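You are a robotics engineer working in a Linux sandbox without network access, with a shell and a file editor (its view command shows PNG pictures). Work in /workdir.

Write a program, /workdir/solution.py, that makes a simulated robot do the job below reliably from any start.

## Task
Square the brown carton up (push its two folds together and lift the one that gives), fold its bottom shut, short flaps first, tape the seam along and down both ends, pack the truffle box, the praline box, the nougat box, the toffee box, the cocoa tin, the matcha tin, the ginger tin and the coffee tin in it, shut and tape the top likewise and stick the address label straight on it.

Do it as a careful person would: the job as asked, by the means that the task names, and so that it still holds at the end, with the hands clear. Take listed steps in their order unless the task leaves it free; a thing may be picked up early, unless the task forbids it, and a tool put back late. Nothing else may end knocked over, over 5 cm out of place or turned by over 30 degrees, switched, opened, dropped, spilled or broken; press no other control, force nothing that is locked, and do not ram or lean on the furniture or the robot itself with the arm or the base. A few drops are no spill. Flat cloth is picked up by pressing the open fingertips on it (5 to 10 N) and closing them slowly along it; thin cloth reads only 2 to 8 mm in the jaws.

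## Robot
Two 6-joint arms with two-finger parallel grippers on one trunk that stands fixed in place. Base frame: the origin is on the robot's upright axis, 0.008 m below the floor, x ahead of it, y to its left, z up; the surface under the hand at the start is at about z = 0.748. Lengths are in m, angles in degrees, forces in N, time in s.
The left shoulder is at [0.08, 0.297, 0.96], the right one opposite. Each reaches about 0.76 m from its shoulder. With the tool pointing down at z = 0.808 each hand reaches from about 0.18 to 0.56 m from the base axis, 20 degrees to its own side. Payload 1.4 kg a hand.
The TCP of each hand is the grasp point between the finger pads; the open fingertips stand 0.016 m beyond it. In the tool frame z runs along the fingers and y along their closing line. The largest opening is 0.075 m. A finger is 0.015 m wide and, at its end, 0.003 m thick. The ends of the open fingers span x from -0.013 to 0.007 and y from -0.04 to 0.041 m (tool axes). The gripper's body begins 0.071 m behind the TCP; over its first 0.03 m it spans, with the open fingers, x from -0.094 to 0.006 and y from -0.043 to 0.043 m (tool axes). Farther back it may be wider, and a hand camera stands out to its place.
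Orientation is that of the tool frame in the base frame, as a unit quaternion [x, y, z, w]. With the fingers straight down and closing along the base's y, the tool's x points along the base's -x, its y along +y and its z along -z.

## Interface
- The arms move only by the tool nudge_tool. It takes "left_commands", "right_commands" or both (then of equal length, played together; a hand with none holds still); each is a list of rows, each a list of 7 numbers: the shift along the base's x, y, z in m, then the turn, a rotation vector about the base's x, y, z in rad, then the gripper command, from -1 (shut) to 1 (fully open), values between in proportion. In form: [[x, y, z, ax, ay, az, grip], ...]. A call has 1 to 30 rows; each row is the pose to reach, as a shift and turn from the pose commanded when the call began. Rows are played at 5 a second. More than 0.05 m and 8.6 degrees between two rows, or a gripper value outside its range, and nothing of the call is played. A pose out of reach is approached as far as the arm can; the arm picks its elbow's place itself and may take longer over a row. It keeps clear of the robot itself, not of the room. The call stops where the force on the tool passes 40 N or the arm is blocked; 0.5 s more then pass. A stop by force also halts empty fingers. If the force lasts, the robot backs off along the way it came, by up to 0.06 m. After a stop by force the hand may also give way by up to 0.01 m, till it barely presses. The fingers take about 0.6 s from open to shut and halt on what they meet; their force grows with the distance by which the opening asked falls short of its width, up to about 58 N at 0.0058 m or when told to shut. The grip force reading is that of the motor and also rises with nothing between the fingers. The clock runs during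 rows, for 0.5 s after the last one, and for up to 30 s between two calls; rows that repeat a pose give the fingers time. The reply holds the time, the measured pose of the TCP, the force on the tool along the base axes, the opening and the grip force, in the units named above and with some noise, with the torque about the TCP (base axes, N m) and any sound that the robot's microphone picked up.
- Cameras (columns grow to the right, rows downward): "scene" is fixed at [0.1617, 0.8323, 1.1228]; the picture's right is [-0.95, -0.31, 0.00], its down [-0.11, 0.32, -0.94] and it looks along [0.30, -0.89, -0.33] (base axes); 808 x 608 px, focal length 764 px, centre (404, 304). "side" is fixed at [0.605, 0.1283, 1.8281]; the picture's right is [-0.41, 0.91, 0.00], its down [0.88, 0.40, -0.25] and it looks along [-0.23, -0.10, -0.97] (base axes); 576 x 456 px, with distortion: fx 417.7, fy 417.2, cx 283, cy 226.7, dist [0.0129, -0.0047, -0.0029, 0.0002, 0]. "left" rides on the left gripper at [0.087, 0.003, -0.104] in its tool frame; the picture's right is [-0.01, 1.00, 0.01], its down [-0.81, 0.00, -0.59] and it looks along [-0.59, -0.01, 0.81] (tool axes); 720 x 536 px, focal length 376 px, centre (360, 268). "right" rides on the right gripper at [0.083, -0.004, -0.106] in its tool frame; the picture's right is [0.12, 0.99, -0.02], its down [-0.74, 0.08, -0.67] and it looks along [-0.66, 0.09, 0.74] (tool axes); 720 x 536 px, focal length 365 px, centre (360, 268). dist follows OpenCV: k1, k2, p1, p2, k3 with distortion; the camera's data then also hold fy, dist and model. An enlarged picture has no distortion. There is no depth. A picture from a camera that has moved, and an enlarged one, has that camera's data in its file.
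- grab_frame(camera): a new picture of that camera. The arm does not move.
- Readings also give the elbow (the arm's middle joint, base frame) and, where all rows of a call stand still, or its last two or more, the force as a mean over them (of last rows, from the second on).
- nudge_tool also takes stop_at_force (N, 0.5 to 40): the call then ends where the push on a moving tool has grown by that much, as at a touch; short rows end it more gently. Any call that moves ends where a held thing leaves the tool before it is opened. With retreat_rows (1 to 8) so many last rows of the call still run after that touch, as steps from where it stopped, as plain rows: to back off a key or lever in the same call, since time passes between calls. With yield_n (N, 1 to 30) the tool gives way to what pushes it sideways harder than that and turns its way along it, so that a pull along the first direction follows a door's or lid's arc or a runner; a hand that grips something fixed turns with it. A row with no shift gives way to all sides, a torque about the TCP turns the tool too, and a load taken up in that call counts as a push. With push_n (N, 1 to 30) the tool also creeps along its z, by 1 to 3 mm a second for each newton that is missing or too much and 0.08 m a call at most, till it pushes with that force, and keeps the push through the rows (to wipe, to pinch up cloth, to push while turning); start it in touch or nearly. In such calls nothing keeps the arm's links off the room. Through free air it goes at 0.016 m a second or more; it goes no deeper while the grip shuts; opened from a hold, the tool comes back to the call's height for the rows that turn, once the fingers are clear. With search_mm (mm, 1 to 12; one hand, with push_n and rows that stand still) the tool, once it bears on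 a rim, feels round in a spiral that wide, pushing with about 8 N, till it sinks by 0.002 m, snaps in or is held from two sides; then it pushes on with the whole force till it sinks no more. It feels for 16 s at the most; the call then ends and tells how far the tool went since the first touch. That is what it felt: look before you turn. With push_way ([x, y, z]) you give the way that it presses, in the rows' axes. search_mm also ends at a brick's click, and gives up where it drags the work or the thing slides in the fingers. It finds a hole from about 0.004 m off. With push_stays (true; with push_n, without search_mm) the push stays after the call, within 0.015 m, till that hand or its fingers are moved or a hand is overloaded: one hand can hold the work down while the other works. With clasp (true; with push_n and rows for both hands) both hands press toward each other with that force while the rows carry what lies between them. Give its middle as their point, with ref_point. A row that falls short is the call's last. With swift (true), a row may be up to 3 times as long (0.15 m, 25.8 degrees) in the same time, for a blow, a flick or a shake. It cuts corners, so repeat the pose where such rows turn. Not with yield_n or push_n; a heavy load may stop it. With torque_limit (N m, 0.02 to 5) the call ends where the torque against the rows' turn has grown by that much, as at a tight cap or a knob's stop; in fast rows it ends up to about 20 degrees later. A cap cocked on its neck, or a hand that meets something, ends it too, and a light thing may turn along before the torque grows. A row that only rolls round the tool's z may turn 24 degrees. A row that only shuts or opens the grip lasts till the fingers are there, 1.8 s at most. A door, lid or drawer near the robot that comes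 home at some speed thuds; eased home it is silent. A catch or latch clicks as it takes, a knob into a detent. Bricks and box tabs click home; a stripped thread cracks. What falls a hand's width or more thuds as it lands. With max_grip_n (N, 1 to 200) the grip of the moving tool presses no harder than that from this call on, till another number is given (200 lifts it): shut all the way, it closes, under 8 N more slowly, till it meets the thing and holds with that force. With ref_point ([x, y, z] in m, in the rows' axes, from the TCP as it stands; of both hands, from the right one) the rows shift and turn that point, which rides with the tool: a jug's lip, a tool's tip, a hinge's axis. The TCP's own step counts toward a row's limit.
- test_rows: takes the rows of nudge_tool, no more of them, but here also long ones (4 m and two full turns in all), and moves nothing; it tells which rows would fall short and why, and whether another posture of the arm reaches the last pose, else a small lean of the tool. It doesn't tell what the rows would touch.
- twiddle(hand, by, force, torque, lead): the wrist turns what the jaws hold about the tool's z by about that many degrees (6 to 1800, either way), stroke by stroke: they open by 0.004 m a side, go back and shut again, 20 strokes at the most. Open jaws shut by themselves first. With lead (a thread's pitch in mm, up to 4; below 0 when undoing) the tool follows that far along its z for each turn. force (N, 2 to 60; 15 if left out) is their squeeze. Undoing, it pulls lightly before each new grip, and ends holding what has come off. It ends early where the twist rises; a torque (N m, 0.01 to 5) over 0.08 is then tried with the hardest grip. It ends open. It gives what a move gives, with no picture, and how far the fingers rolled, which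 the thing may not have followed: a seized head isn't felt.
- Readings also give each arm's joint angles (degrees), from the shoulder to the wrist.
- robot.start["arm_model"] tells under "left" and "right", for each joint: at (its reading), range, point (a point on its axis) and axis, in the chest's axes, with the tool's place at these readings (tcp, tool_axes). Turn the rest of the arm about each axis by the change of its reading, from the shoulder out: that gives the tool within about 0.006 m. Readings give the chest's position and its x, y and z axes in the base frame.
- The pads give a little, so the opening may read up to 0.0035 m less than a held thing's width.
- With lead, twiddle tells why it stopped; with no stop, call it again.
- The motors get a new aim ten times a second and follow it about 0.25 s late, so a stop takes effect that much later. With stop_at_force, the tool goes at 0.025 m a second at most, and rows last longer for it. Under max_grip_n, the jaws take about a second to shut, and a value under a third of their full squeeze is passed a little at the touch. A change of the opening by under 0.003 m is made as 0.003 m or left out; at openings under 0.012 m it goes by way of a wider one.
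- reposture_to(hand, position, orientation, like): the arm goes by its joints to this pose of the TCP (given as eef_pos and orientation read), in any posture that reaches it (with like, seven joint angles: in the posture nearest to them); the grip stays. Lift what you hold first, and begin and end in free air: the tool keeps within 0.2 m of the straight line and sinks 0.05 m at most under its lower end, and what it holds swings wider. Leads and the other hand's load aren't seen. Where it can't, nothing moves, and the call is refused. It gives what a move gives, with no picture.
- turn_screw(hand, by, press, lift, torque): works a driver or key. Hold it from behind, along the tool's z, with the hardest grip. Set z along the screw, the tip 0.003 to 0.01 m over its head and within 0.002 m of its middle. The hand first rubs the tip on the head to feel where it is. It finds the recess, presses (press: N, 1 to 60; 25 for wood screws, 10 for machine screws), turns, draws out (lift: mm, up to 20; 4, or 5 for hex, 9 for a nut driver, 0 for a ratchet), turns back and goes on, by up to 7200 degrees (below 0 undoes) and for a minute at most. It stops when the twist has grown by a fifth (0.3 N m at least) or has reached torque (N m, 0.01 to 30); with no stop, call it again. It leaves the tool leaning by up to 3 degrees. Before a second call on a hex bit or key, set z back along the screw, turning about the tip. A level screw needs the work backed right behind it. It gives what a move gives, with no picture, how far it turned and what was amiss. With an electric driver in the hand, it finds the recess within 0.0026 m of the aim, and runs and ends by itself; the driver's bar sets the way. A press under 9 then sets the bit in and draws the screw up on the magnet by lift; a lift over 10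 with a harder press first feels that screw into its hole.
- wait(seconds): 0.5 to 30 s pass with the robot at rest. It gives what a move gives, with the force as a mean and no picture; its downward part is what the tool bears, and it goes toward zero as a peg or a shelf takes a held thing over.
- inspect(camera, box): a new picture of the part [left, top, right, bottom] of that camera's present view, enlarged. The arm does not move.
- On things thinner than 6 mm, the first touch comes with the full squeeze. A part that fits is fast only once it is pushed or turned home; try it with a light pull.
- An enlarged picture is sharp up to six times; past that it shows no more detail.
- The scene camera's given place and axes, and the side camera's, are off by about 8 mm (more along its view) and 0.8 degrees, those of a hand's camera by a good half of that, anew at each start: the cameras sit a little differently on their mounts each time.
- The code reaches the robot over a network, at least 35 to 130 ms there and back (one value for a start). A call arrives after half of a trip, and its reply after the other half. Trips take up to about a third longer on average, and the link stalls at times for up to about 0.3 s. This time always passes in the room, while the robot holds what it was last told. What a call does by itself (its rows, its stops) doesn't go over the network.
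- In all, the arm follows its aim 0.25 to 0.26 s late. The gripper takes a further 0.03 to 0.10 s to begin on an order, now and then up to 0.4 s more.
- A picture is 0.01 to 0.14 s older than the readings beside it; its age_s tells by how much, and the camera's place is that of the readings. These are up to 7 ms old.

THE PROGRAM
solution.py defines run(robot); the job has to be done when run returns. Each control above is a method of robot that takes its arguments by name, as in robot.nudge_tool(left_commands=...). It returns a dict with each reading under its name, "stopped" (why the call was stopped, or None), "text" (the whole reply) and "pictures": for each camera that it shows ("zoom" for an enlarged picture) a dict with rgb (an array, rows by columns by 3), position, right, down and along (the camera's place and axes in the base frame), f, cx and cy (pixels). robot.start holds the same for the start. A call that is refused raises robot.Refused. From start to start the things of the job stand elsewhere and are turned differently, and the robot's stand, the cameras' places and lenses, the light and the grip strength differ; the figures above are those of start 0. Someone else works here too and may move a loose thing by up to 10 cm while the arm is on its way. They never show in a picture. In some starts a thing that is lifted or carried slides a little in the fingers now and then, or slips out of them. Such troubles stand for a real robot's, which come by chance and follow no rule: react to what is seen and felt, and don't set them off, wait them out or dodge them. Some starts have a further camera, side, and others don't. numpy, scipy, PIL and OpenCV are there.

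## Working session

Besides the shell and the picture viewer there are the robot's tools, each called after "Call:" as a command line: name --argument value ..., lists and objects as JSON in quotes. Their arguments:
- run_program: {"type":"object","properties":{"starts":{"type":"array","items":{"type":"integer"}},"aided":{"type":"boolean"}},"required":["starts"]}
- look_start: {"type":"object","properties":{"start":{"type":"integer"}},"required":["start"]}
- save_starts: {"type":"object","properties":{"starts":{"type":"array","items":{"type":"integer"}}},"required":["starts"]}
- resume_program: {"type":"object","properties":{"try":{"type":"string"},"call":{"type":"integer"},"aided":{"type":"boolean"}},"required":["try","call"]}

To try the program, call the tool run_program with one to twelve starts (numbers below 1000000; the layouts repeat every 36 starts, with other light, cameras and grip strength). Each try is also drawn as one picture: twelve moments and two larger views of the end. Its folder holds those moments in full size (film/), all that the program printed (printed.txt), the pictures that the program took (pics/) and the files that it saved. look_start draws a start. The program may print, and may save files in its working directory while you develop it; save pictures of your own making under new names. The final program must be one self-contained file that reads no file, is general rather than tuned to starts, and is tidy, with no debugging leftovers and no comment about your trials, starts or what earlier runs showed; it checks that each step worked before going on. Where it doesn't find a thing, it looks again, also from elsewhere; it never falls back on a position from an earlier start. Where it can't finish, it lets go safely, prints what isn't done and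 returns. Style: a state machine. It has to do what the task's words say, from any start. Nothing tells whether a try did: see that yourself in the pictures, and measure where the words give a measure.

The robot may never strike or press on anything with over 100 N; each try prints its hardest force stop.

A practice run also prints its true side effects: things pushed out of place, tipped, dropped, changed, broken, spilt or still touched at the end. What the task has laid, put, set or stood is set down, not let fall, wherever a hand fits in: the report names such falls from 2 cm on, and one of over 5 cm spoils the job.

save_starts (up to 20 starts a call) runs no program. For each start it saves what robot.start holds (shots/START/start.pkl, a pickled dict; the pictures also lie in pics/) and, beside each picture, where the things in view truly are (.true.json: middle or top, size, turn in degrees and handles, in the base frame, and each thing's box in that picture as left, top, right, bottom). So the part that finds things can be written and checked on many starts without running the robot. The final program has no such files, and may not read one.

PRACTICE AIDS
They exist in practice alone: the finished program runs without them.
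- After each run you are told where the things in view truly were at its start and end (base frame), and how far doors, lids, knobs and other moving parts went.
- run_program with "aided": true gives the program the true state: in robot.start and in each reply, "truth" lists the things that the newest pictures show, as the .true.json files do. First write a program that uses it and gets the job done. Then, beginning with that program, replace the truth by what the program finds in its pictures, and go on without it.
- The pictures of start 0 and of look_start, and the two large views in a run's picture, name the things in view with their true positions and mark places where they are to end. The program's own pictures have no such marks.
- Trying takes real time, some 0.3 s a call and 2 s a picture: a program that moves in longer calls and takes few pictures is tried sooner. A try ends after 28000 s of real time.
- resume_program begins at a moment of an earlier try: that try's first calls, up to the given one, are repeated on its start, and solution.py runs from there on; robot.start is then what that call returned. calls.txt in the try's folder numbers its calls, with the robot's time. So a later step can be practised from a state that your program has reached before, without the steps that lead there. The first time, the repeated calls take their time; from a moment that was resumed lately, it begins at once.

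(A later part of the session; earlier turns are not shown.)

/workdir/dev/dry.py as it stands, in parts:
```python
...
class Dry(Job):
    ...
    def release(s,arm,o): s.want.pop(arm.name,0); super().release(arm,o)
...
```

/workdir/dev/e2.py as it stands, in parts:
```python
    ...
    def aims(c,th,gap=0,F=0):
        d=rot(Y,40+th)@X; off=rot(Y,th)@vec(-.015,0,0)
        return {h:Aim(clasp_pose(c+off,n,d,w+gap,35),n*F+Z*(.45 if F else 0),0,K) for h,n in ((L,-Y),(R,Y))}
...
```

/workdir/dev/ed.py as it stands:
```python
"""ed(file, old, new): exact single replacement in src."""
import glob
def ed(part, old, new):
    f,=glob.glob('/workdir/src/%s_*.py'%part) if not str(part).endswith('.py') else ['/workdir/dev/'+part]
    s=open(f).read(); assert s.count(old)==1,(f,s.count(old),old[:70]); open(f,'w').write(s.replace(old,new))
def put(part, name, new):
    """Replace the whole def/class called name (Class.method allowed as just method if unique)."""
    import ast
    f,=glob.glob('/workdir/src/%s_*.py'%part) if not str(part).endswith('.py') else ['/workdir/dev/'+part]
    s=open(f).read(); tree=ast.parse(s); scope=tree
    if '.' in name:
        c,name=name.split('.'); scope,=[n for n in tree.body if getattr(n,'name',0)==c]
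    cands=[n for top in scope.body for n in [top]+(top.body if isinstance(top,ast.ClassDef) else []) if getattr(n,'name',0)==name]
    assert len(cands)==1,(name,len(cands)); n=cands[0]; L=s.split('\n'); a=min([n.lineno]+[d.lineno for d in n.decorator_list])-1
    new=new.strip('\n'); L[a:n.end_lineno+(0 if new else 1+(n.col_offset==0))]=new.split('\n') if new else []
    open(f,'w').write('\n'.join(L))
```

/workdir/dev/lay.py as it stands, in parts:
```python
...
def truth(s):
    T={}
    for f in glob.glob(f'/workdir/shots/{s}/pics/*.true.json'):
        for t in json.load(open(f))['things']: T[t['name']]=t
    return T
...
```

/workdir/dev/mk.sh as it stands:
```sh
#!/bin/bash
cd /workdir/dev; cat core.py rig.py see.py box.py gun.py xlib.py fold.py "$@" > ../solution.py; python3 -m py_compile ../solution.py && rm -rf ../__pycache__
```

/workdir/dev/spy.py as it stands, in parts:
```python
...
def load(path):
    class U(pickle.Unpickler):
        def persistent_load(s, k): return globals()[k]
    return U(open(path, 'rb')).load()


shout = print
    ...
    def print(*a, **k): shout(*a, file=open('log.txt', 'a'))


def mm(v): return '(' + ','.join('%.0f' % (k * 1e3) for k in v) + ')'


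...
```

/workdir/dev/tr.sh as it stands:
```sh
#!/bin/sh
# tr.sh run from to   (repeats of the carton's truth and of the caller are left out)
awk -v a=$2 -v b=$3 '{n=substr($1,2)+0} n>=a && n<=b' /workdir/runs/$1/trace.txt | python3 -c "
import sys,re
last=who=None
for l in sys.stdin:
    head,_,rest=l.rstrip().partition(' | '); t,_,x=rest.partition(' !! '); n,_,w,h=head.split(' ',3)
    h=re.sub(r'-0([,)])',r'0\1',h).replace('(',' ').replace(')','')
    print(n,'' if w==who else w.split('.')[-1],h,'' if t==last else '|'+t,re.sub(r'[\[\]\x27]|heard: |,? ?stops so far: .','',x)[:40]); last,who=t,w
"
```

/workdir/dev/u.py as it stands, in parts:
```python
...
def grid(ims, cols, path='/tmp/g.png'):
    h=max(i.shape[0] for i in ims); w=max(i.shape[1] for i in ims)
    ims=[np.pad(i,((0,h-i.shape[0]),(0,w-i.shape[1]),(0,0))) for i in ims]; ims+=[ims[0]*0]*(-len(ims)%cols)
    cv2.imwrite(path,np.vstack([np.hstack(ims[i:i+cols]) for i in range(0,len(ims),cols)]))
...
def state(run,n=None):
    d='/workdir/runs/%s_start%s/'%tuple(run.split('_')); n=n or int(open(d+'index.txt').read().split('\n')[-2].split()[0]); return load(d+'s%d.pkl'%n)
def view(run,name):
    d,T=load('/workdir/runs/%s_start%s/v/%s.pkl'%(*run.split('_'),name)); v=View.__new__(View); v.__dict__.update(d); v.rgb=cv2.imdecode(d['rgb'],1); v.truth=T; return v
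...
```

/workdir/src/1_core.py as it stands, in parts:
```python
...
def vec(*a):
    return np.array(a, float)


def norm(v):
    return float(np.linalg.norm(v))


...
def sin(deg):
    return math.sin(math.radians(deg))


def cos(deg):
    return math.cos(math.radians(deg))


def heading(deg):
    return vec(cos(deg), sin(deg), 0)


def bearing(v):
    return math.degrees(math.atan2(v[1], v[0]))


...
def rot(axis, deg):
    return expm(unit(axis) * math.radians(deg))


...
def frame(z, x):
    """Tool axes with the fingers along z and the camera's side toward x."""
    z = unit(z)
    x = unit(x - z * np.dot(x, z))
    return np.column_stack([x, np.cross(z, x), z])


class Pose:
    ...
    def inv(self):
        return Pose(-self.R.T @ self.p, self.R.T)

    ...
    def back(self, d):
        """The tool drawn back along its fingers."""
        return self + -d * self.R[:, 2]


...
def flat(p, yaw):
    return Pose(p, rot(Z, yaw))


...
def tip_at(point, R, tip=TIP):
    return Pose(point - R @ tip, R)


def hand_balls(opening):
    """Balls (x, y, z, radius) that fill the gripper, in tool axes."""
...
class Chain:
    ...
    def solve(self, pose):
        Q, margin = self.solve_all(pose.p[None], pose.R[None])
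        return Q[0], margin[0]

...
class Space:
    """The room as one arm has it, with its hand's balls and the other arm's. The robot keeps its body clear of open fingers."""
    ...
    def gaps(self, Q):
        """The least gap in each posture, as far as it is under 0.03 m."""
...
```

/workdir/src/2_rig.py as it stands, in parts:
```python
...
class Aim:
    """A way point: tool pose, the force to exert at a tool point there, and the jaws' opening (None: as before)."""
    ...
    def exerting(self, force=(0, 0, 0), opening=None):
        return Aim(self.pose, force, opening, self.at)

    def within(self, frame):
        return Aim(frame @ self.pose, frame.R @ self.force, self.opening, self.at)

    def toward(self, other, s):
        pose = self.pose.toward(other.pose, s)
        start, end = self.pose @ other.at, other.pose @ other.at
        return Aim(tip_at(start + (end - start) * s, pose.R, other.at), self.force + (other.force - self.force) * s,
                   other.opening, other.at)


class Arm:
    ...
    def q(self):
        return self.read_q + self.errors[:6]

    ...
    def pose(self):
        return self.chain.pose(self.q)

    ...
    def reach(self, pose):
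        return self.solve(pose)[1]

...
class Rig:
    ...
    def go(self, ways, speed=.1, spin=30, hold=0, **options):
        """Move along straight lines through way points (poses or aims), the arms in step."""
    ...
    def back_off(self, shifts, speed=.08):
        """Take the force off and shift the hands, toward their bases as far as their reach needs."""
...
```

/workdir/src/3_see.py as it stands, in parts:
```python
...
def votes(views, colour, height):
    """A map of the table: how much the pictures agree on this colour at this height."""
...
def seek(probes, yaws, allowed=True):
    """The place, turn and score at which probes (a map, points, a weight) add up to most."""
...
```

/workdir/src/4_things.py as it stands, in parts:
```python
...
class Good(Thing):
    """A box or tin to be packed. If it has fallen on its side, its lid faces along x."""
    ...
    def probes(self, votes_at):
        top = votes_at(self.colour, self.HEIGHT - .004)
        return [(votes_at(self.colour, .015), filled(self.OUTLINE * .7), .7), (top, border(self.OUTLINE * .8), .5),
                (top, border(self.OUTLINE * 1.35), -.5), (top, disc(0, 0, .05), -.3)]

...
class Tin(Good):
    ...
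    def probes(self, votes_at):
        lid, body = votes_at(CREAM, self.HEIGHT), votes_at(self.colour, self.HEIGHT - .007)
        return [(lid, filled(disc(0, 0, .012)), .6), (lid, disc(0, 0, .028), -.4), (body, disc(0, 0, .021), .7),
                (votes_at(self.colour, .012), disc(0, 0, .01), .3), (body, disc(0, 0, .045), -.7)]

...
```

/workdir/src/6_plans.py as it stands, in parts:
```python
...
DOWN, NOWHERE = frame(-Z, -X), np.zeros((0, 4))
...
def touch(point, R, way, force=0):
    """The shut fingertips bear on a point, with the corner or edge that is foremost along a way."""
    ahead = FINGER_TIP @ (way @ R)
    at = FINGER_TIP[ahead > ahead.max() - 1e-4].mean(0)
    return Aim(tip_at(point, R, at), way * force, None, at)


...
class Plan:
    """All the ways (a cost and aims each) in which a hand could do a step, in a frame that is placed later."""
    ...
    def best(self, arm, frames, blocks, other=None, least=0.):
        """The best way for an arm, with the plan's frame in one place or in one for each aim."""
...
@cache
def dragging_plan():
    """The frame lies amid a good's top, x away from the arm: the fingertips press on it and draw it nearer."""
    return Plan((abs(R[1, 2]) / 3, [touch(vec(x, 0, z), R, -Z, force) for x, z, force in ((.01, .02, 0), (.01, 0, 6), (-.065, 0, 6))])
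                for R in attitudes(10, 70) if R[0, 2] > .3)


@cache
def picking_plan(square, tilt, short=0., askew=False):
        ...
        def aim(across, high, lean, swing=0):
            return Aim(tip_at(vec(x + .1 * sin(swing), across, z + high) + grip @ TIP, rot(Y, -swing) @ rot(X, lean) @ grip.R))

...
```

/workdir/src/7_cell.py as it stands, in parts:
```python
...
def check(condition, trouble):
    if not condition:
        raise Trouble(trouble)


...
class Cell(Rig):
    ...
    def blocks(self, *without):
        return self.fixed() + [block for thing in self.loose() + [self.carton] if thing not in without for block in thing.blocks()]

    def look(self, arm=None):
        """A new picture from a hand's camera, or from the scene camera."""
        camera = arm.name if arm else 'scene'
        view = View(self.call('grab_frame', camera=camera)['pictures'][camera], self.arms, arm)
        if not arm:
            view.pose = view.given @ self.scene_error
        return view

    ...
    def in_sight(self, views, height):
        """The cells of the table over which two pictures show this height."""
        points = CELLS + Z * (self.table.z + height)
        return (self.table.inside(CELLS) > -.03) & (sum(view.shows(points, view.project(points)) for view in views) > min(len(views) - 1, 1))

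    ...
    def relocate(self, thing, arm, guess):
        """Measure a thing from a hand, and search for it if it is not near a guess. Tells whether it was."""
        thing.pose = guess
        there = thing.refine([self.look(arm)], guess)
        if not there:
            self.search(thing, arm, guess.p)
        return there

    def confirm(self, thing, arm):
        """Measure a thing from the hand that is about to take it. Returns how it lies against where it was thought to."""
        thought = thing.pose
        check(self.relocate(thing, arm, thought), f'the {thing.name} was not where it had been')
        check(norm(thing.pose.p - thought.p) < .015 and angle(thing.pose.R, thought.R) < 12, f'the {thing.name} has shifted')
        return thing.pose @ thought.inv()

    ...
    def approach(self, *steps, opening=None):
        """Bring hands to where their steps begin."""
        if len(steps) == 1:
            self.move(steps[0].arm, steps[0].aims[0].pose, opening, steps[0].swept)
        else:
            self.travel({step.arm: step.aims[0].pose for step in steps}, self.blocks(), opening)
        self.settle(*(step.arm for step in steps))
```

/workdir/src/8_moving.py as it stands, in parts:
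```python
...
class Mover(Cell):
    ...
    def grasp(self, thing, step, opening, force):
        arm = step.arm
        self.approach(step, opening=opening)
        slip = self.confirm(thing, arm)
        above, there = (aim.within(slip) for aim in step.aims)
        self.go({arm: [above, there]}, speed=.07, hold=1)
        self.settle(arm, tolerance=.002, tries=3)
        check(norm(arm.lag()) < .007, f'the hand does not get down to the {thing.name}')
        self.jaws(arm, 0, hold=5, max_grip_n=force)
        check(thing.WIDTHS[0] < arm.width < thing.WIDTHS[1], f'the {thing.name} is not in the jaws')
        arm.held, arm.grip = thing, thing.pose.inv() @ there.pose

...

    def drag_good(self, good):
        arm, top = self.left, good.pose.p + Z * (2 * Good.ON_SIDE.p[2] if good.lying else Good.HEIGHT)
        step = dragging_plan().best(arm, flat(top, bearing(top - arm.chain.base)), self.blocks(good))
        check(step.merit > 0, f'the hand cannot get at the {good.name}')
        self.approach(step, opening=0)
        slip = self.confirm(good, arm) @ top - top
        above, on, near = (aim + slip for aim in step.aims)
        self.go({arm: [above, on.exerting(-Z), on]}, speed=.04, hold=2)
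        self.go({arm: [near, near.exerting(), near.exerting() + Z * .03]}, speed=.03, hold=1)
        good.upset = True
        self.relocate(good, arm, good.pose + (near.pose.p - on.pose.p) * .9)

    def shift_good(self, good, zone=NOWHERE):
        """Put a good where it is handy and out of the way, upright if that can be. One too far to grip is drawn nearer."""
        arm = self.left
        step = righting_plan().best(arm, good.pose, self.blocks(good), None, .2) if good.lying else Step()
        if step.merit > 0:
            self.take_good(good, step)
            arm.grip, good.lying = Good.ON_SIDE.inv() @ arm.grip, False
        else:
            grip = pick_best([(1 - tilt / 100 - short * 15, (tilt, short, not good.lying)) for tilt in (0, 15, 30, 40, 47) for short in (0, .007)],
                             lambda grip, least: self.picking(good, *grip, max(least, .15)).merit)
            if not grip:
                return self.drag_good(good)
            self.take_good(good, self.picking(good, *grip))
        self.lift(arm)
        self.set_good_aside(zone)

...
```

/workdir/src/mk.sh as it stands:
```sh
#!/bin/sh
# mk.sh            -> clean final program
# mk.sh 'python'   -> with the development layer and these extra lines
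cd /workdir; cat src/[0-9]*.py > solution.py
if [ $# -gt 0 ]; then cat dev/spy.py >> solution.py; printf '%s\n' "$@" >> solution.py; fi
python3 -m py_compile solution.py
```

Call:
resume_program --try "093_start51" --call 400 --aided true

```text
start 51: the program ran to its end; ended at 864 s after 139 calls; force stops 0; side effects: none; picture: runs/095_start51/film.png
truly, at the start (base frame, m): brown carton middle [0.489, 0.029, 0.735], turned -80.0 degrees; truffle box middle [0.711, 0.058, 0.752], turned 112.0 degrees; brown carton inside top [0.445, 0.021, 0.817], turned -80.0 degrees; praline box middle [0.6, 0.382, 0.752], turned 154.0 degrees; nougat box middle [0.51, 0.219, 0.752], turned -12.0 degrees; toffee box middle [0.386, 0.269, 0.752], turned -41.0 degrees; cocoa tin middle [0.695, 0.206, 0.752], turned -115.0 degrees; matcha tin middle [0.776, 0.2, 0.752], turned 170.0 degrees; ginger tin middle [0.42, 0.415, 0.752], turned -55.0 degrees; coffee tin middle [0.481, 0.341, 0.752], turned 147.0 degrees; address label middle [0.571, -0.49, 0.809], turned -83.0 degrees; brown carton front bottom flap middle [0.399, 0.013, 0.735], turned to 0.0 degrees (shut 90.0, open 0.0); brown carton left bottom flap middle [0.397, 0.048, 0.742], turned to 0.0 degrees (shut 90.0, open 0.0); brown carton back bottom flap middle [0.428, -0.144, 0.745], turned to 0.0 degrees (shut 90.0, open 0.0); brown carton right bottom flap middle [0.438, -0.178, 0.738], turned to -0.0 degrees (shut 90.0, open 0.0); brown carton left wall middle [0.483, 0.064, 0.742], turned to 2.0 degrees (shut 90.0, open 0.0)
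truly, at the end (base frame, m): brown carton middle [0.412, -0.197, 0.865], turned -44.0 degrees; truffle box middle [0.43, 0.497, 0.757], turned 84.0 degrees; brown carton inside top [0.469, -0.138, 0.91], turned -44.0 degrees; praline box middle [0.576, 0.296, 0.752], turned 151.0 degrees; nougat box middle [0.343, 0.482, 0.752], turned -58.0 degrees; toffee box middle [0.386, 0.269, 0.752], turned -41.0 degrees; cocoa tin middle [0.343, 0.365, 0.752], turned -86.0 degrees; matcha tin middle [0.716, 0.205, 0.752], turned 23.0 degrees; ginger tin middle [0.42, 0.415, 0.752], turned -55.0 degrees; coffee tin middle [0.481, 0.341, 0.752], turned 147.0 degrees; address label middle [0.571, -0.49, 0.809], turned -83.0 degrees; brown carton back wall middle [0.53, -0.084, 0.865], turned to 92.4 degrees (shut 90.0, open 0.0); brown carton back top flap middle [0.53, -0.084, 0.774], turned to 1.1 degrees (shut 90.0, open 0.0); brown carton back bottom flap middle [0.502, -0.113, 0.916], turned to 90.1 degrees (shut 90.0, open 0.0); brown carton left wall middle [0.387, -0.059, 0.865], turned to 87.6 degrees (shut 90.0, open 0.0); brown carton left bottom flap middle [0.415, -0.088, 0.912], turned to 90.3 degrees (shut 90.0, open 0.0)
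truly, parts that move: brown carton front bottom flap turns from 90 (shut) to 0 (open) degrees: 0 at the start, -1.1 to 90.3 on the way, 90.3 at the end; brown carton left bottom flap turns from 90 (shut) to 0 (open) degrees: 0 at the start, 0 to 155.2 on the way, 90.3 at the end; brown carton back bottom flap turns from 90 (shut) to 0 (open) degrees: 0 at the start, -17.7 to 90.1 on the way, 90.1 at the end; brown carton right bottom flap turns from 90 (shut) to 0 (open) degrees: -0 at the start, -0.6 to 163.2 on the way, 94.6 at the end; brown carton left wall turns from 90 (shut) to 0 (open) degrees: 2 at the start, 2 to 127.1 on the way, 87.6 at the end; brown carton back wall turns from 90 (shut) to 0 (open) degrees: 178 at the start, 85.2 to 178 on the way, 92.4 at the end; brown carton right wall turns from 90 (shut) to 0 (open) degrees: 2 at the start, 2 to 135 on the way, 87.6 at the end; brown carton left top flap turns from 90 (shut) to 0 (open) degrees: 0 at the start, -0.7 to 0 on the way, -0.6 at the end
done 3 {('gather', 3, 0): 3} 539
```

```bash
cd /workdir; cat runs/094_start38/log.txt | cut -c1-100 | head -14; dev/tr.sh 094_start38 356 362; cat runs/095_start51/log.txt | cut -c1-100 | head -24; grep drag_good runs/095_start51/trace.txt | cut -d'|' -f1; ls runs/094_start38/film; sed -n '/^class Chain/,/^class Block/p' src/1_core.py | grep -n "def strain" -A14; grep -n "^STIFFNESS\|^TIP" src/1_core.py
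```

```text
resumed 093_start38 355.0
  #359 coffee tin off (5,-2) 0
  not found coffee tin
  not found coffee tin
  not found coffee tin
  not found coffee tin
  not found coffee tin
  not found coffee tin
  not found coffee tin
  not found coffee tin
  not found coffee tin
  not found coffee tin
  not found coffee tin
gather: the coffee tin is not to be found
#356 travel l 780,280,62 e 2,1,4 F -7,1,1 w0 |T(467,-143,131) y-41 t90 c88 f93/90/90/90 
#357 settle l 780,279,61 e 1,0,3 F -1,0,1 w0  
#358  l 778,280,56 e -1,0,-2 F 1,2,0 w0  
#360 drag_good l 777,270,31 e -4,-1,-4 F -2,-1,7 w0  
#361  l 702,276,56 e -3,2,-10 F 2,1,0 w0  
resumed 093_start51 400.0
  #403 truffle box off (3,-6) -0
  #412 truffle box off (3,-9) 0
= gather -> gather #412 657s cpu1
  #416 truffle box off (6,-2) 6
= gather -> gather #429 687s cpu1
  #432 matcha tin off (4,-5) 0
  not found matcha tin
= gather -> gather #444 711s cpu3
  #447 matcha tin off (4,-7) 0
  not found matcha tin
  not found matcha tin
  not found matcha tin
  not found matcha tin
  not found matcha tin
  not found matcha tin
  not found matcha tin
  not found matcha tin
  not found matcha tin
  not found matcha tin
  not found matcha tin
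gather: the matcha tin is not to be found
= gather -> draw_back #487 783s cpu8
= draw_back -> take_stock #490 788s cpu8
#401 640s drag_good.travel l(732,70,62) e(4,2,3) F(-10,2,2) w0 
#402 641s drag_good.settle l(729,66,60) e(1,-1,1) F(-6,2,1) w0 
#404 644s shift_good.drag_good l(720,58,28) e(-5,3,-7) F(0,0,6) w0 
#405 648s shift_good.drag_good l(650,79,56) e(-4,-2,-9) F(1,-0,-1) w0 
#430 692s drag_good.travel l(793,213,60) e(2,1,2) F(-11,2,2) w0 
#431 692s drag_good.settle l(792,212,59) e(1,0,0) F(2,-0,0) w0 
#433 695s shift_good.drag_good l(785,202,27) e(-5,1,-8) F(-2,1,6) w0 
#434 700s shift_good.drag_good l(715,212,60) e(-1,1,-5) F(1,0,-1) w0 
#445 714s drag_good.travel l(765,218,70) e(2,4,3) F(2,0,2) w27 
#446 716s drag_good.settle l(764,213,69) e(1,-1,2) F(-8,0,1) w7 
#448 718s shift_good.drag_good l(756,207,38) e(-5,-0,-7) F(1,0,6) w0 
#449 723s shift_good.drag_good l(685,213,66) e(-2,-3,-9) F(-0,-0,-0) w0 
00_0s.png
01_125s.png
02_417s.png
03_654s.png
04_714s.png
05_765s.png
06_827s.png
07_853s.png
08_885s.png
09_916s.png
10_948s.png
11_968s.png
77:    def strain(self, q, forces):
78-        """How far the soft joints give while the arm exerts (force, point) pairs."""
79-        _, points, axes = self.joints(q)
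80-        return sum(np.sum(axes * np.cross(at - points, force), 1) for force, at in forces) / STIFFNESS
81-
82-
83-# ---------------------------------------------------------------- room and paths
84-
85-class Block:
111:TIP = vec(-.003, 0, .016)
112:STIFFNESS = vec(80, 80, 80, 10, 10, 10)
```

```bash
cd /workdir; cat > /tmp/hook.py <<'E'
def HOOK(s):
    good=s.goods[7]; arm=s.left; top=good.pose.p+Z*Good.HEIGHT; F=flat(top,bearing(top-arm.chain.base))
    step = dragging_plan().best(arm, F, s.blocks(good))
    s.approach(step, opening=0)
    slip = s.confirm(good, arm) @ top - top
    above, on, near = (aim + slip for aim in step.aims); F=F+slip
    def say():
        s.look(arm); t=s.truth[good.name]
        shout(mm(F.inv()@arm.pose@arm.aim.at),mm(F.R.T@arm.force/1e3),mm(F.inv()@s.G@vec(*t['centre'])),t.get('tilt'))
    s.go({arm: [above, on.exerting(-Z)]}, speed=.04, hold=2); say()
    for k in np.linspace(0,1,9):
        s.go({arm:on.toward(near,k)},speed=.03,hold=1); say()
    s.state=None
E
src/mk.sh "$(cat /tmp/hook.py)" "RESUME=(355,400)"; dev/q <<'E'
from u import *
job=state('095_51',444); g=job.goods[5]; print(g.lying,g.pose.p)
names=[f.split('/')[-1][:-4] for f in sorted(glob.glob('/workdir/runs/095_start51/v/*.pkl')) if 450<int(f.split('/')[-1][:-5])<468]
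V=[view('095_51',k) for k in names]; print(names)
grid([cv2.resize(v.rgb[:,:,::-1],(400,300)) for v in V[:6]],3)
allowed=job.in_sight(V[:5],.02)
print(seek(g.probes(lambda c,z:votes(V[:5],c,job.table.z+z)),(0,)),seek(g.probes(lambda c,z:votes(V[:5],c,job.table.z+z)),(0,),allowed),[(o.name,mm(o.pose.p[:2])) for o in job.goods])
E
```

```text
True [0.752 0.215 0.736]
['452l', '453s', '455l', '456s', '458l', '459s', '461l', '462s', '464l', '465s', '467l']
(array([0.485, 0.345, 0.   ]), 0, 0.6111298203468323) (array([0.485, 0.345, 0.   ]), 0, 0.6111298203468323) [('truffle box', '(437,499)'), ('praline box', '(578,298)'), ('nougat box', '(349,484)'), ('toffee box', '(388,272)'), ('cocoa tin', '(347,364)'), ('matcha tin', '(752,215)'), ('ginger tin', '(422,416)'), ('coffee tin', '(482,343)')]
```

Call:
resume_program --try "093_start38" --call 355 --aided true

```text
start 38: the program ran to its end; ended at 621 s after 23 calls; force stops 0; side effects: none; picture: runs/096_start38/film.png
truly, at the start (base frame, m): brown carton middle [0.457, 0.132, 0.733], turned -83.0 degrees; truffle box middle [0.674, 0.479, 0.749], turned -23.0 degrees; brown carton inside top [0.413, 0.126, 0.814], turned -83.0 degrees; praline box middle [0.463, 0.288, 0.749], turned -113.0 degrees; nougat box middle [0.532, 0.505, 0.749], turned -26.0 degrees; toffee box middle [0.516, 0.361, 0.749], turned 90.0 degrees; cocoa tin middle [0.671, 0.202, 0.749], turned 92.0 degrees; matcha tin middle [0.431, 0.429, 0.749], turned -12.0 degrees; ginger tin middle [0.613, 0.378, 0.749], turned 166.0 degrees; coffee tin middle [0.773, 0.273, 0.749], turned 63.0 degrees; address label middle [0.428, -0.443, 0.806], turned -114.0 degrees; brown carton back bottom flap middle [0.387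, -0.038, 0.742], turned to 0.0 degrees (shut 90.0, open 0.0); brown carton front bottom flap middle [0.367, 0.12, 0.733], turned to 0.0 degrees (shut 90.0, open 0.0); brown carton left bottom flap middle [0.366, 0.156, 0.739], turned to 0.0 degrees (shut 90.0, open 0.0); brown carton back wall middle [0.478, -0.026, 0.742], turned to 178.0 degrees (shut 90.0, open 0.0); brown carton left wall middle [0.453, 0.167, 0.739], turned to 2.0 degrees (shut 90.0, open 0.0)
truly, at the end (base frame, m): brown carton middle [0.529, -0.082, 0.862], turned 139.0 degrees; truffle box middle [0.379, 0.262, 0.749], turned -64.0 degrees; brown carton inside top [0.476, -0.144, 0.907], turned 139.0 degrees; praline box middle [0.414, 0.516, 0.749], turned -149.0 degrees; nougat box middle [0.532, 0.505, 0.749], turned -26.0 degrees; toffee box middle [0.516, 0.361, 0.749], turned 90.0 degrees; cocoa tin middle [0.469, 0.262, 0.749], turned 87.0 degrees; matcha tin middle [0.431, 0.429, 0.749], turned -12.0 degrees; ginger tin middle [0.408, 0.336, 0.749], turned 166.0 degrees; coffee tin middle [0.748, 0.287, 0.754], turned 63.0 degrees; address label middle [0.428, -0.443, 0.806], turned -114.0 degrees; brown carton left bottom flap middle [0.532, -0.191, 0.907], turned to 93.4 degrees (shut 90.0, open 0.0); brown carton left wall middle [0.562, -0.219, 0.862], turned to 87.7 degrees (shut 90.0, open 0.0); brown carton back bottom flap middle [0.444, -0.172, 0.913], turned to 90.3 degrees (shut 90.0, open 0.0); brown carton front bottom flap middle [0.502, -0.113, 0.913], turned to 89.9 degrees (shut 90.0, open 0.0); brown carton back wall middle [0.418, -0.202, 0.862], turned to 92.3 degrees (shut 90.0, open 0.0)
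truly, parts that move: brown carton back bottom flap turns from 90 (shut) to 0 (open) degrees: 0 at the start, 0 to 90.3 on the way, 90.3 at the end; brown carton front bottom flap turns from 90 (shut) to 0 (open) degrees: 0 at the start, 0 to 89.9 on the way, 89.9 at the end; brown carton left bottom flap turns from 90 (shut) to 0 (open) degrees: 0 at the start, 0 to 93.4 on the way, 93.4 at the end; brown carton back wall turns from 90 (shut) to 0 (open) degrees: 178 at the start, 92.3 to 178 on the way, 92.3 at the end; brown carton left wall turns from 90 (shut) to 0 (open) degrees: 2 at the start, 2 to 87.7 on the way, 87.7 at the end
(8,2,-1) (-2,-0,2) (-5,1,-17) 0
(7,1,-4) (-8,1,8) (-4,1,-17) 0
(2,1,-4) (5,-0,4) (-5,1,-17) 0
(-8,1,-4) (4,-0,4) (-5,1,-17) 0
(-18,1,-4) (4,0,4) (-6,2,-15) 3
(-30,7,-5) (1,0,6) (-13,7,-9) 27
(-57,6,-38) (5,0,0) (-31,14,-12) 89
(-67,5,-38) (4,-0,1) (-31,14,-12) 89
(-77,5,-39) (-1,1,3) (-31,14,-12) 89
(-86,5,-38) (8,0,-2) (-31,14,-12) 89
done 3 {} 378
```

View /tmp/g.png

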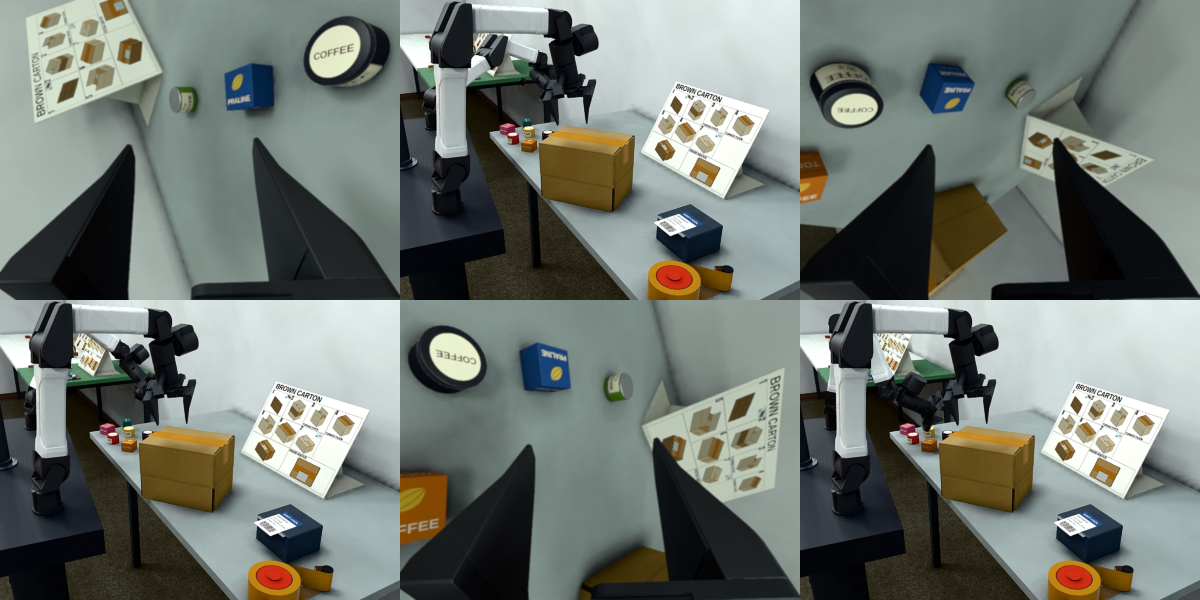

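```bash
cd /workdir; sed -n '/^def hand_balls/,/^def /p' src/1_core.py | head -20; dev/q <<'E'
from u import *
job=state('093_51',400); arm=job.left
for b in (-8,0):
  for al in (20,25,30,35,40,45,50):
    out=[]
    for turn in (1,-1):
        R=rot(Z,b)@frame(vec(cos(al),0,-sin(al)),Y*turn)
        rs=np.arange(.68,.8,.002); m=[arm.reach(tip_at(vec(*arm.chain.base[:2],job.table.z+.034)+heading(b)*r,R)) for r in rs]
        out.append([round(max([r for r,k in zip(rs,m) if k>lim],default=0),3) for lim in (0,3,8)])
    print(b,al,out)
  break
L=pickle.load(open('/workdir/dev/layouts.pkl','rb'))
print(sorted(round(norm(vec(*v[0][:2])-arm.chain.base[:2]),3) for n,l in L.items() if n<18 for k,v in l.items() if k.endswith(('box','tin')))[-14:])
E
```

```text
def hand_balls(opening):
    """Balls (x, y, z, radius) that fill the gripper, in tool axes."""
    balls = []
    for z, xs, out, r in ((.011, (-.008, .002), .002, .005), (0, (-.009, .001), .003, .007),
                          (-.018, (-.022, -.002), .005, .010), (-.038, (-.048, -.026, -.005), .008, .013),
                          (-.058, (-.082, -.055, -.03, -.007), .011, .014)):
        balls += [(x, s * (opening / 2 + out), z, r) for x in xs for s in (1, -1)]
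    balls += [(x, y, -.086, .023) for x in (-.075, -.044, -.013) for y in (-.024, .024)]
    balls += [(-.044, 0, -.125, .04), (-.044, 0, -.166, .042), (.095, 0, -.118, .019)]
    balls += [(x, 0, -.125, .009) for x in (.01, .03, .05, .07)]
    return np.array(balls)


class Chain:
    """One arm: base yaw, three pitch joints, wrist yaw and roll."""
    USED = [0, 1, 3, 4, 5, 6]
    LEVEL = np.radians([0, 0, 90, 0, 90, 0])

    def __init__(self, model, chest):
        used = self.USED
-8 20 [[np.float64(0.764), np.float64(0.762), np.float64(0.756)], [np.float64(0.764), np.float64(0.762), np.float64(0.756)]]
-8 25 [[np.float64(0.76), np.float64(0.756), np.float64(0.752)], [np.float64(0.76), np.float64(0.756), np.float64(0.752)]]
-8 30 [[np.float64(0.752), np.float64(0.75), np.float64(0.744)], [np.float64(0.752), np.float64(0.75), np.float64(0.744)]]
-8 35 [[np.float64(0.742), np.float64(0.738), np.float64(0.734)], [np.float64(0.742), np.float64(0.738), np.float64(0.734)]]
-8 40 [[np.float64(0.73), np.float64(0.726), np.float64(0.722)], [np.float64(0.73), np.float64(0.726), np.float64(0.722)]]
-8 45 [[np.float64(0.714), np.float64(0.712), np.float64(0.706)], [np.float64(0.714), np.float64(0.712), np.float64(0.706)]]
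-8 50 [[np.float64(0.698), np.float64(0.696), np.float64(0.69)], [np.float64(0.698), np.float64(0.696), np.float64(0.69)]]
[0.624, 0.638, 0.638, 0.644, 0.653, 0.653, 0.657, 0.659, 0.677, 0.691, 0.696, 0.702, 0.707, 0.725]
```

```bash
cd /workdir; dev/q <<'E'
from ed import *
put(6,'dragging_plan','''@cache
def dragging_plan():
    """The frame lies under a good, x away from the arm: the very tips of the jaws nip its top and draw it nearer."""
    grips = [(short * 50 + tilt / 100, tip_at(vec(-short, 0, Good.HEIGHT - .008), rot(Y, -tilt) @ DOWN))
             for tilt, short in product((40, 44, 47, 50), (-.006, -.002, .002, .006, .01))]
    return Plan(((cost, [Aim(pose) for pose in (grip.back(.02) + Z * .03, grip, grip + vec(-.06, 0, .004))]) for cost, grip in grips), Arm.FULL)
''')
put(8,'Mover.drag_good','''    def drag_good(self, good):
        arm, blocks = self.left, self.table.blocks(.011) + self.blocks(good)[1:]
        step = dragging_plan().best(arm, flat(good.pose.p, bearing(good.pose.p - arm.chain.base)), blocks)
        check(step.merit > 0, f'the hand cannot get at the {good.name}')
        self.grasp(good, step, Arm.FULL, 10)
        self.go({arm: step.aims[2]}, speed=.05, hold=1)
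        self.release(arm, Arm.FULL)
        self.back_off({arm: Z * .05})
''')
ed(8,"above, there = (aim.within(slip) for aim in step.aims)\n        self.go({arm: [above, there]}","above, there = (aim.within(slip) for aim in step.aims[:2])\n        self.go({arm: [above, there]}")
E
grep -n -B2 "def dragging_plan" src/6_plans.py; src/mk.sh "def UNTIL(job): return job.state=='turn_over' or job.n>500" "RESUME=(355,400)"
```

```text
288-
289-@cache
290:def dragging_plan():
```

Call:
resume_program --try "093_start38" --call 355 --aided true

```text
start 38: the program ran to its end; ended at 656 s after 37 calls; force stops 0; side effects: none; picture: runs/097_start38/film.png
truly, at the start (base frame, m): brown carton middle [0.457, 0.132, 0.733], turned -83.0 degrees; truffle box middle [0.674, 0.479, 0.749], turned -23.0 degrees; brown carton inside top [0.413, 0.126, 0.814], turned -83.0 degrees; praline box middle [0.463, 0.288, 0.749], turned -113.0 degrees; nougat box middle [0.532, 0.505, 0.749], turned -26.0 degrees; toffee box middle [0.516, 0.361, 0.749], turned 90.0 degrees; cocoa tin middle [0.671, 0.202, 0.749], turned 92.0 degrees; matcha tin middle [0.431, 0.429, 0.749], turned -12.0 degrees; ginger tin middle [0.613, 0.378, 0.749], turned 166.0 degrees; coffee tin middle [0.773, 0.273, 0.749], turned 63.0 degrees; address label middle [0.428, -0.443, 0.806], turned -114.0 degrees; brown carton back bottom flap middle [0.387, -0.038, 0.742], turned to 0.0 degrees (shut 90.0, open 0.0); brown carton front bottom flap middle [0.367, 0.12, 0.733], turned to 0.0 degrees (shut 90.0, open 0.0); brown carton left bottom flap middle [0.366, 0.156, 0.739], turned to 0.0 degrees (shut 90.0, open 0.0); brown carton back wall middle [0.478, -0.026, 0.742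], turned to 178.0 degrees (shut 90.0, open 0.0); brown carton left wall middle [0.453, 0.167, 0.739], turned to 2.0 degrees (shut 90.0, open 0.0)
truly, at the end (base frame, m): brown carton middle [0.529, -0.082, 0.862], turned 139.0 degrees; truffle box middle [0.379, 0.262, 0.749], turned -64.0 degrees; brown carton inside top [0.476, -0.144, 0.907], turned 139.0 degrees; praline box middle [0.414, 0.516, 0.749], turned -149.0 degrees; nougat box middle [0.532, 0.505, 0.749], turned -26.0 degrees; toffee box middle [0.516, 0.361, 0.749], turned 90.0 degrees; cocoa tin middle [0.469, 0.262, 0.749], turned 87.0 degrees; matcha tin middle [0.431, 0.429, 0.749], turned -12.0 degrees; ginger tin middle [0.408, 0.336, 0.749], turned 166.0 degrees; coffee tin middle [0.786, 0.272, 0.749], turned 57.0 degrees; address label middle [0.428, -0.443, 0.806], turned -114.0 degrees; brown carton back bottom flap middle [0.444, -0.172, 0.913], turned to 90.3 degrees (shut 90.0, open 0.0); brown carton back wall middle [0.418, -0.202, 0.862], turned to 92.3 degrees (shut 90.0, open 0.0); brown carton right bottom flap middle [0.415, -0.094, 0.909], turned to 90.4 degrees (shut 90.0, open 0.0); brown carton left bottom flap middle [0.532, -0.191, 0.907], turned to 93.4 degrees (shut 90.0, open 0.0); brown carton right wall middle [0.385, -0.066, 0.862], turned to 87.7 degrees (shut 90.0, open 0.0)
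truly, parts that move: brown carton back bottom flap turns from 90 (shut) to 0 (open) degrees: 0 at the start, 0 to 90.3 on the way, 90.3 at the end; brown carton front bottom flap turns from 90 (shut) to 0 (open) degrees: 0 at the start, 0 to 89.9 on the way, 89.9 at the end; brown carton left bottom flap turns from 90 (shut) to 0 (open) degrees: 0 at the start, 0 to 93.4 on the way, 93.4 at the end; brown carton back wall turns from 90 (shut) to 0 (open) degrees: 178 at the start, 92.3 to 178 on the way, 92.3 at the end; brown carton left wall turns from 90 (shut) to 0 (open) degrees: 2 at the start, 2 to 87.7 on the way, 87.7 at the end; brown carton right bottom flap turns from 90 (shut) to 0 (open) degrees: 90.4 at the start, 90.4 to 90.4 on the way, 90.4 at the end; brown carton right wall turns from 90 (shut) to 0 (open) degrees: 87.7 at the start, 87.7 to 87.7 on the way, 87.7 at the end
done 3 {('gather', 3, 0): 4} 392
```

Call:
resume_program --try "093_start51" --call 400 --aided true

```text
start 51: the program ran to its end; ended at 689 s after 36 calls; force stops 0; side effects: none; picture: runs/098_start51/film.png
truly, at the start (base frame, m): brown carton middle [0.489, 0.029, 0.735], turned -80.0 degrees; truffle box middle [0.711, 0.058, 0.752], turned 112.0 degrees; brown carton inside top [0.445, 0.021, 0.817], turned -80.0 degrees; praline box middle [0.6, 0.382, 0.752], turned 154.0 degrees; nougat box middle [0.51, 0.219, 0.752], turned -12.0 degrees; toffee box middle [0.386, 0.269, 0.752], turned -41.0 degrees; cocoa tin middle [0.695, 0.206, 0.752], turned -115.0 degrees; matcha tin middle [0.776, 0.2, 0.752], turned 170.0 degrees; ginger tin middle [0.42, 0.415, 0.752], turned -55.0 degrees; coffee tin middle [0.481, 0.341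, 0.752], turned 147.0 degrees; address label middle [0.571, -0.49, 0.809], turned -83.0 degrees; brown carton front bottom flap middle [0.399, 0.013, 0.735], turned to 0.0 degrees (shut 90.0, open 0.0); brown carton left bottom flap middle [0.397, 0.048, 0.742], turned to 0.0 degrees (shut 90.0, open 0.0); brown carton back bottom flap middle [0.428, -0.144, 0.745], turned to 0.0 degrees (shut 90.0, open 0.0); brown carton right bottom flap middle [0.438, -0.178, 0.738], turned to -0.0 degrees (shut 90.0, open 0.0); brown carton left wall middle [0.483, 0.064, 0.742], turned to 2.0 degrees (shut 90.0, open 0.0)
truly, at the end (base frame, m): brown carton middle [0.412, -0.197, 0.865], turned -44.0 degrees; truffle box middle [0.739, 0.045, 0.752], turned 112.0 degrees; brown carton inside top [0.469, -0.138, 0.91], turned -44.0 degrees; praline box middle [0.578, 0.295, 0.752], turned 151.0 degrees; nougat box middle [0.343, 0.482, 0.752], turned -58.0 degrees; toffee box middle [0.386, 0.269, 0.752], turned -41.0 degrees; cocoa tin middle [0.343, 0.365, 0.752], turned -86.0 degrees; matcha tin middle [0.776, 0.2, 0.752], turned 170.0 degrees; ginger tin middle [0.42, 0.415, 0.752], turned -55.0 degrees; coffee tin middle [0.481, 0.341, 0.752], turned 147.0 degrees; address label middle [0.571, -0.49, 0.809], turned -83.0 degrees; brown carton front bottom flap middle [0.44, -0.168, 0.916], turned to 90.3 degrees (shut 90.0, open 0.0); brown carton right bottom flap middle [0.527, -0.192, 0.909], turned to 94.6 degrees (shut 90.0, open 0.0); brown carton left bottom flap middle [0.415, -0.088, 0.912], turned to 90.3 degrees (shut 90.0, open 0.0); brown carton left wall middle [0.387, -0.059, 0.865], turned to 87.6 degrees (shut 90.0, open 0.0); brown carton back bottom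 flap middle [0.502, -0.113, 0.916], turned to 90.1 degrees (shut 90.0, open 0.0)
truly, parts that move: brown carton front bottom flap turns from 90 (shut) to 0 (open) degrees: 0 at the start, 0 to 90.3 on the way, 90.3 at the end; brown carton left bottom flap turns from 90 (shut) to 0 (open) degrees: 0 at the start, 0 to 90.3 on the way, 90.3 at the end; brown carton back bottom flap turns from 90 (shut) to 0 (open) degrees: 0 at the start, 0 to 90.1 on the way, 90.1 at the end; brown carton right bottom flap turns from 90 (shut) to 0 (open) degrees: -0 at the start, -0 to 94.6 on the way, 94.6 at the end; brown carton left wall turns from 90 (shut) to 0 (open) degrees: 2 at the start, 2 to 87.6 on the way, 87.6 at the end; brown carton right wall turns from 90 (shut) to 0 (open) degrees: 87.6 at the start, 87.6 to 87.6 on the way, 87.6 at the end; brown carton back wall turns from 90 (shut) to 0 (open) degrees: 92.4 at the start, 92.4 to 92.4 on the way, 92.4 at the end; brown carton back top flap turns from 90 (shut) to 0 (open) degrees: 1.1 at the start, 1.1 to 1.1 on the way, 1.1 at the end
done 3 {('gather', 3, 0): 4} 436
```

```bash
cd /workdir; cat runs/097_start38/log.txt runs/098_start51/log.txt | cut -c1-100 | head -30; dev/tr.sh 097_start38 356 368 | cut -d'|' -f1; grep -B5 "shift_good.drag_good" runs/098_start51/trace.txt | cut -d'|' -f1 | tail -6
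```

```text
resumed 093_start38 355.0
  #358 coffee tin off (4,-2) 0
gather: the coffee tin is not in the jaws
= gather -> draw_back #360 613s cpu0
= draw_back -> take_stock #363 620s cpu0
  #367 see 1.21 (467,-144,131) y-41 UP c87 f90/90/89/88 | T(467,-143,131) y-41 t90 c88 f93/90/90/90?
= take_stock -> gather #367 623s cpu1
  #371 coffee tin off (3,-2) 0
gather: the left hand does not reach [0.754 0.273 0.778]
= gather -> draw_back #371 629s cpu1
= draw_back -> take_stock #374 637s cpu1
  #378 see 1.23 (467,-144,131) y-41 UP c87 f90/90/89/88 | T(467,-143,131) y-41 t90 c88 f93/90/90/90?
= take_stock -> gather #378 640s cpu1
gather: the hand cannot get at the coffee tin
= gather -> draw_back #378 640s cpu1
= draw_back -> take_stock #381 646s cpu1
  #385 see 1.22 (467,-144,131) y-41 UP c87 f90/90/89/88 | T(467,-143,131) y-41 t90 c88 f93/90/90/90?
= take_stock -> gather #385 648s cpu1
gather: the hand cannot get at the coffee tin
= gather -> draw_back #385 648s cpu1
= draw_back -> take_stock #388 654s cpu1
  #392 see 1.22 (467,-144,131) y-41 UP c87 f90/91/90/88 | T(467,-143,131) y-41 t90 c88 f93/90/90/90?
= take_stock -> gather #392 656s cpu2
= gather -> turn_over #392 656s cpu2
Not done: packing the goods, folding its top, taping its top, sticking the label on, putting the tap
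resumed 093_start51 400.0
  #403 truffle box off (3,-6) -0
gather: the truffle box is not in the jaws
= gather -> draw_back #405 648s cpu0
= draw_back -> take_stock #408 656s cpu0
#356 travel l 741,271,72 e 1,0,2 F -12,1,1 w75 
#357 settle l 741,272,71 e 1,0,1 F -11,0,2 w75  
#359 grasp l 760,271,28 e 1,0,1 F -5,1,1 w75  
#360 jaws l 759,272,25 e 0,0,-2 F -2,0,0 w0  
#361 draw_back l 759,272,25 e 0,0,0 F 4,0,0 w20 r 534,-266,239 e 0,0,0 F 0,0,0 w75  
#362  l 745,272,167 e 2,0,4 F -2,1,-1 w20  
#363  r 529,-274,307 e 0,1,1 F -2,0,-2 w75  
#364 travel l 412,46,275 e 5,2,-3 F 4,-1,2 w75 r 383,-235,269 e 2,-1,-1 F 1,1,1 w75  
#368 travel l 743,270,73 e -1,-2,3 F 5,0,1 w75 
```

```bash
cd /workdir; dev/q <<'E'
from u import *
job=state('093_38',355); arm=job.left; g=job.goods[7]; F=flat(g.pose.p,bearing(g.pose.p-arm.chain.base)); print(g.pose.p,arm.chain.base,np.degrees(arm.chain.limits).round().tolist())
sp=Space(arm.chain,hand_balls(.075),job.table.blocks(.011)+job.blocks(g)[1:])
for tilt in (40,44,47,50,53):
    print(tilt,[(round(m,1),round(sp.gaps(q[None])[0]*1e3)) for short in (-.006,-.002,.002,.006,.01) for q,m in [arm.solve(F@tip_at(vec(-short,0,.0285),rot(Y,-tilt)@DOWN))]].__repr__().replace('np.float64',''))
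print(state('097_38',360).goods[7].pose.p)
grid([view('097_38','358l').rgb[:,:,::-1],view('098_51','403l').rgb[:,:,::-1]],2)
E
grep -n "def solve_all" -A26 src/1_core.py; dev/tr.sh 098_start51 401 405 | cut -d'|' -f1
```

```text
[0.766 0.271 0.73 ] [0.061 0.302 0.919] [[-148.0, 173.0], [-88.0, 118.0], [2.0, 175.0], [-88.0, 88.0], [2.0, 178.0], [-118.0, 118.0]]
40 [((-41.9), 30), ((-37.9), 30), ((-33.9), 30), ((-29.9), 30), ((-25.9), 30)]
44 [((-26.4), 30), ((-22.4), 30), ((-18.4), 30), ((-14.4), 30), ((-10.4), 30)]
47 [((-15.3), 30), ((-11.3), 30), ((-7.3), 30), ((-3.3), 30), ((0.7), 30)]
50 [((-4.8), 23), ((-0.8), 23), ((3.2), 23), ((7.2), 23), ((11.2), 23)]
53 [((5.0), 14), ((9.0), 14), ((13.0), 14), ((17.0), 14), ((21.0), 14)]
[0.769 0.271 0.73 ]
186:    def solve_all(self, P, R):
187-        """Joint angles for rows of tool places and axes, and their margins in degrees (below 0: out of reach)."""
188-        w = P + R @ self.wrist - self.base
189-        turn = np.arctan2(w[:, 1], w[:, 0])
190-        c, s = np.cos(turn), np.sin(turn)
191-        yaw = np.arcsin(np.clip(c * R[:, 1, 2] - s * R[:, 0, 2], -1, 1))
192-        pitch = (np.arctan2(-R[:, 2, 2], c * R[:, 0, 2] + s * R[:, 1, 2]) + np.pi / 2) % (2 * np.pi) - np.pi / 2
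193-        roll = np.arctan2(c * R[:, 1, 0] - s * R[:, 0, 0], c * R[:, 1, 1] - s * R[:, 0, 1])
194-        a = np.hypot(w[:, 0], w[:, 1]) - (self.shoulder[0] - self.base[0]) - self.neck * np.cos(pitch)
195-        b = w[:, 2] - (self.shoulder[2] - self.base[2]) + self.neck * np.sin(pitch)
196-        d = np.hypot(a, b)
197-        elbow = np.arccos(np.clip((d * d - self.upper ** 2 - self.fore ** 2) / (2 * self.upper * self.fore), -1, 1))
198-        lift = np.arctan2(a, b) - np.arctan2(self.fore * np.sin(elbow), self.upper + self.fore * np.cos(elbow))
199-        elbow += self.bend - np.pi / 2
200-        Q = self.LEVEL + self.sign * np.column_stack([turn, lift, elbow, pitch - lift - elbow, yaw, roll])
201-        margin = np.degrees(np.minimum(Q - self.limits[:, 0], self.limits[:, 1] - Q).min(1))
202-        return Q, np.minimum(margin, (self.upper + self.fore - d) * 1000)
203-
204-    def solve(self, pose):
205-        Q, margin = self.solve_all(pose.p[None], pose.R[None])
206-        return Q[0], margin[0]
207-
208-    def strain(self, q, forces):
209-        """How far the soft joints give while the arm exerts (force, point) pairs."""
210-        _, points, axes = self.joints(q)
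211-        return sum(np.sum(axes * np.cross(at - points, force), 1) for force, at in forces) / STIFFNESS
212-
#401 travel l 701,72,73 e 3,3,3 F -7,2,1 w75 
#402 settle l 698,67,71 e 0,-1,1 F -3,1,0 w75  
#404 grasp l 713,59,26 e -1,-1,0 F -4,2,0 w75  
#405 jaws l 713,58,25 e -1,-2,-1 F 0,0,0 w0  
```

```bash
cd /workdir; dev/q <<'E'
from ed import *
put(6,'dragging_plan','''@cache
def dragging_plan():
    """The frame lies amid a good's top, x away from the arm: the shut fingers hook over its far rim and draw it nearer."""
    return Plan((tilt / 25 + abs(roll) / 150, [touch(vec(x, 0, z), rot(Y, -tilt) @ DOWN @ rot(Z, roll), -Z, force)
                                               for x, z, force in ((.028, .02, 0), (.032, -.003, 2.5), (-.005, -.003, 2.5))])
                for tilt, roll in product(range(45, 70, 3), range(-90, 91, 15)))
''')
put(8,'Mover.drag_good','''    def drag_good(self, good):
        arm, top = self.left, good.pose.p + Z * (2 * Good.ON_SIDE.p[2] if good.lying else Good.HEIGHT)
        step = dragging_plan().best(arm, flat(top, bearing(top - arm.chain.base)), self.blocks(good))
        check(step.merit > 0, f'the hand cannot get at the {good.name}')
        self.approach(step, opening=0)
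        slip = self.confirm(good, arm) @ top - top
        slip = max((slip, slip / 2, slip * 0), key=lambda slip: min(arm.reach(step.aims[1].pose + slip), 1))
        above, on, near = (aim + slip for aim in step.aims)
        self.go({arm: [above, on]}, speed=.04, hold=2)
        self.go({arm: [near, near.exerting() + Z * .03]}, speed=.03, hold=1)
        self.relocate(good, arm, good.pose + (near.pose.p - on.pose.p) * .7)
''')
ed(8,"(aim.within(slip) for aim in step.aims[:2])","(aim.within(slip) for aim in step.aims)")
ed(8,"for tilt in (0, 15, 30, 40, 47) for short in (0, .007)]","for tilt in (0, 15, 30, 40, 46, 50) for short in (0, .004)]")
E
src/mk.sh "def UNTIL(job): return job.state=='turn_over' or job.n>500" "RESUME=(355,400)"
```

```text
(no output)
```

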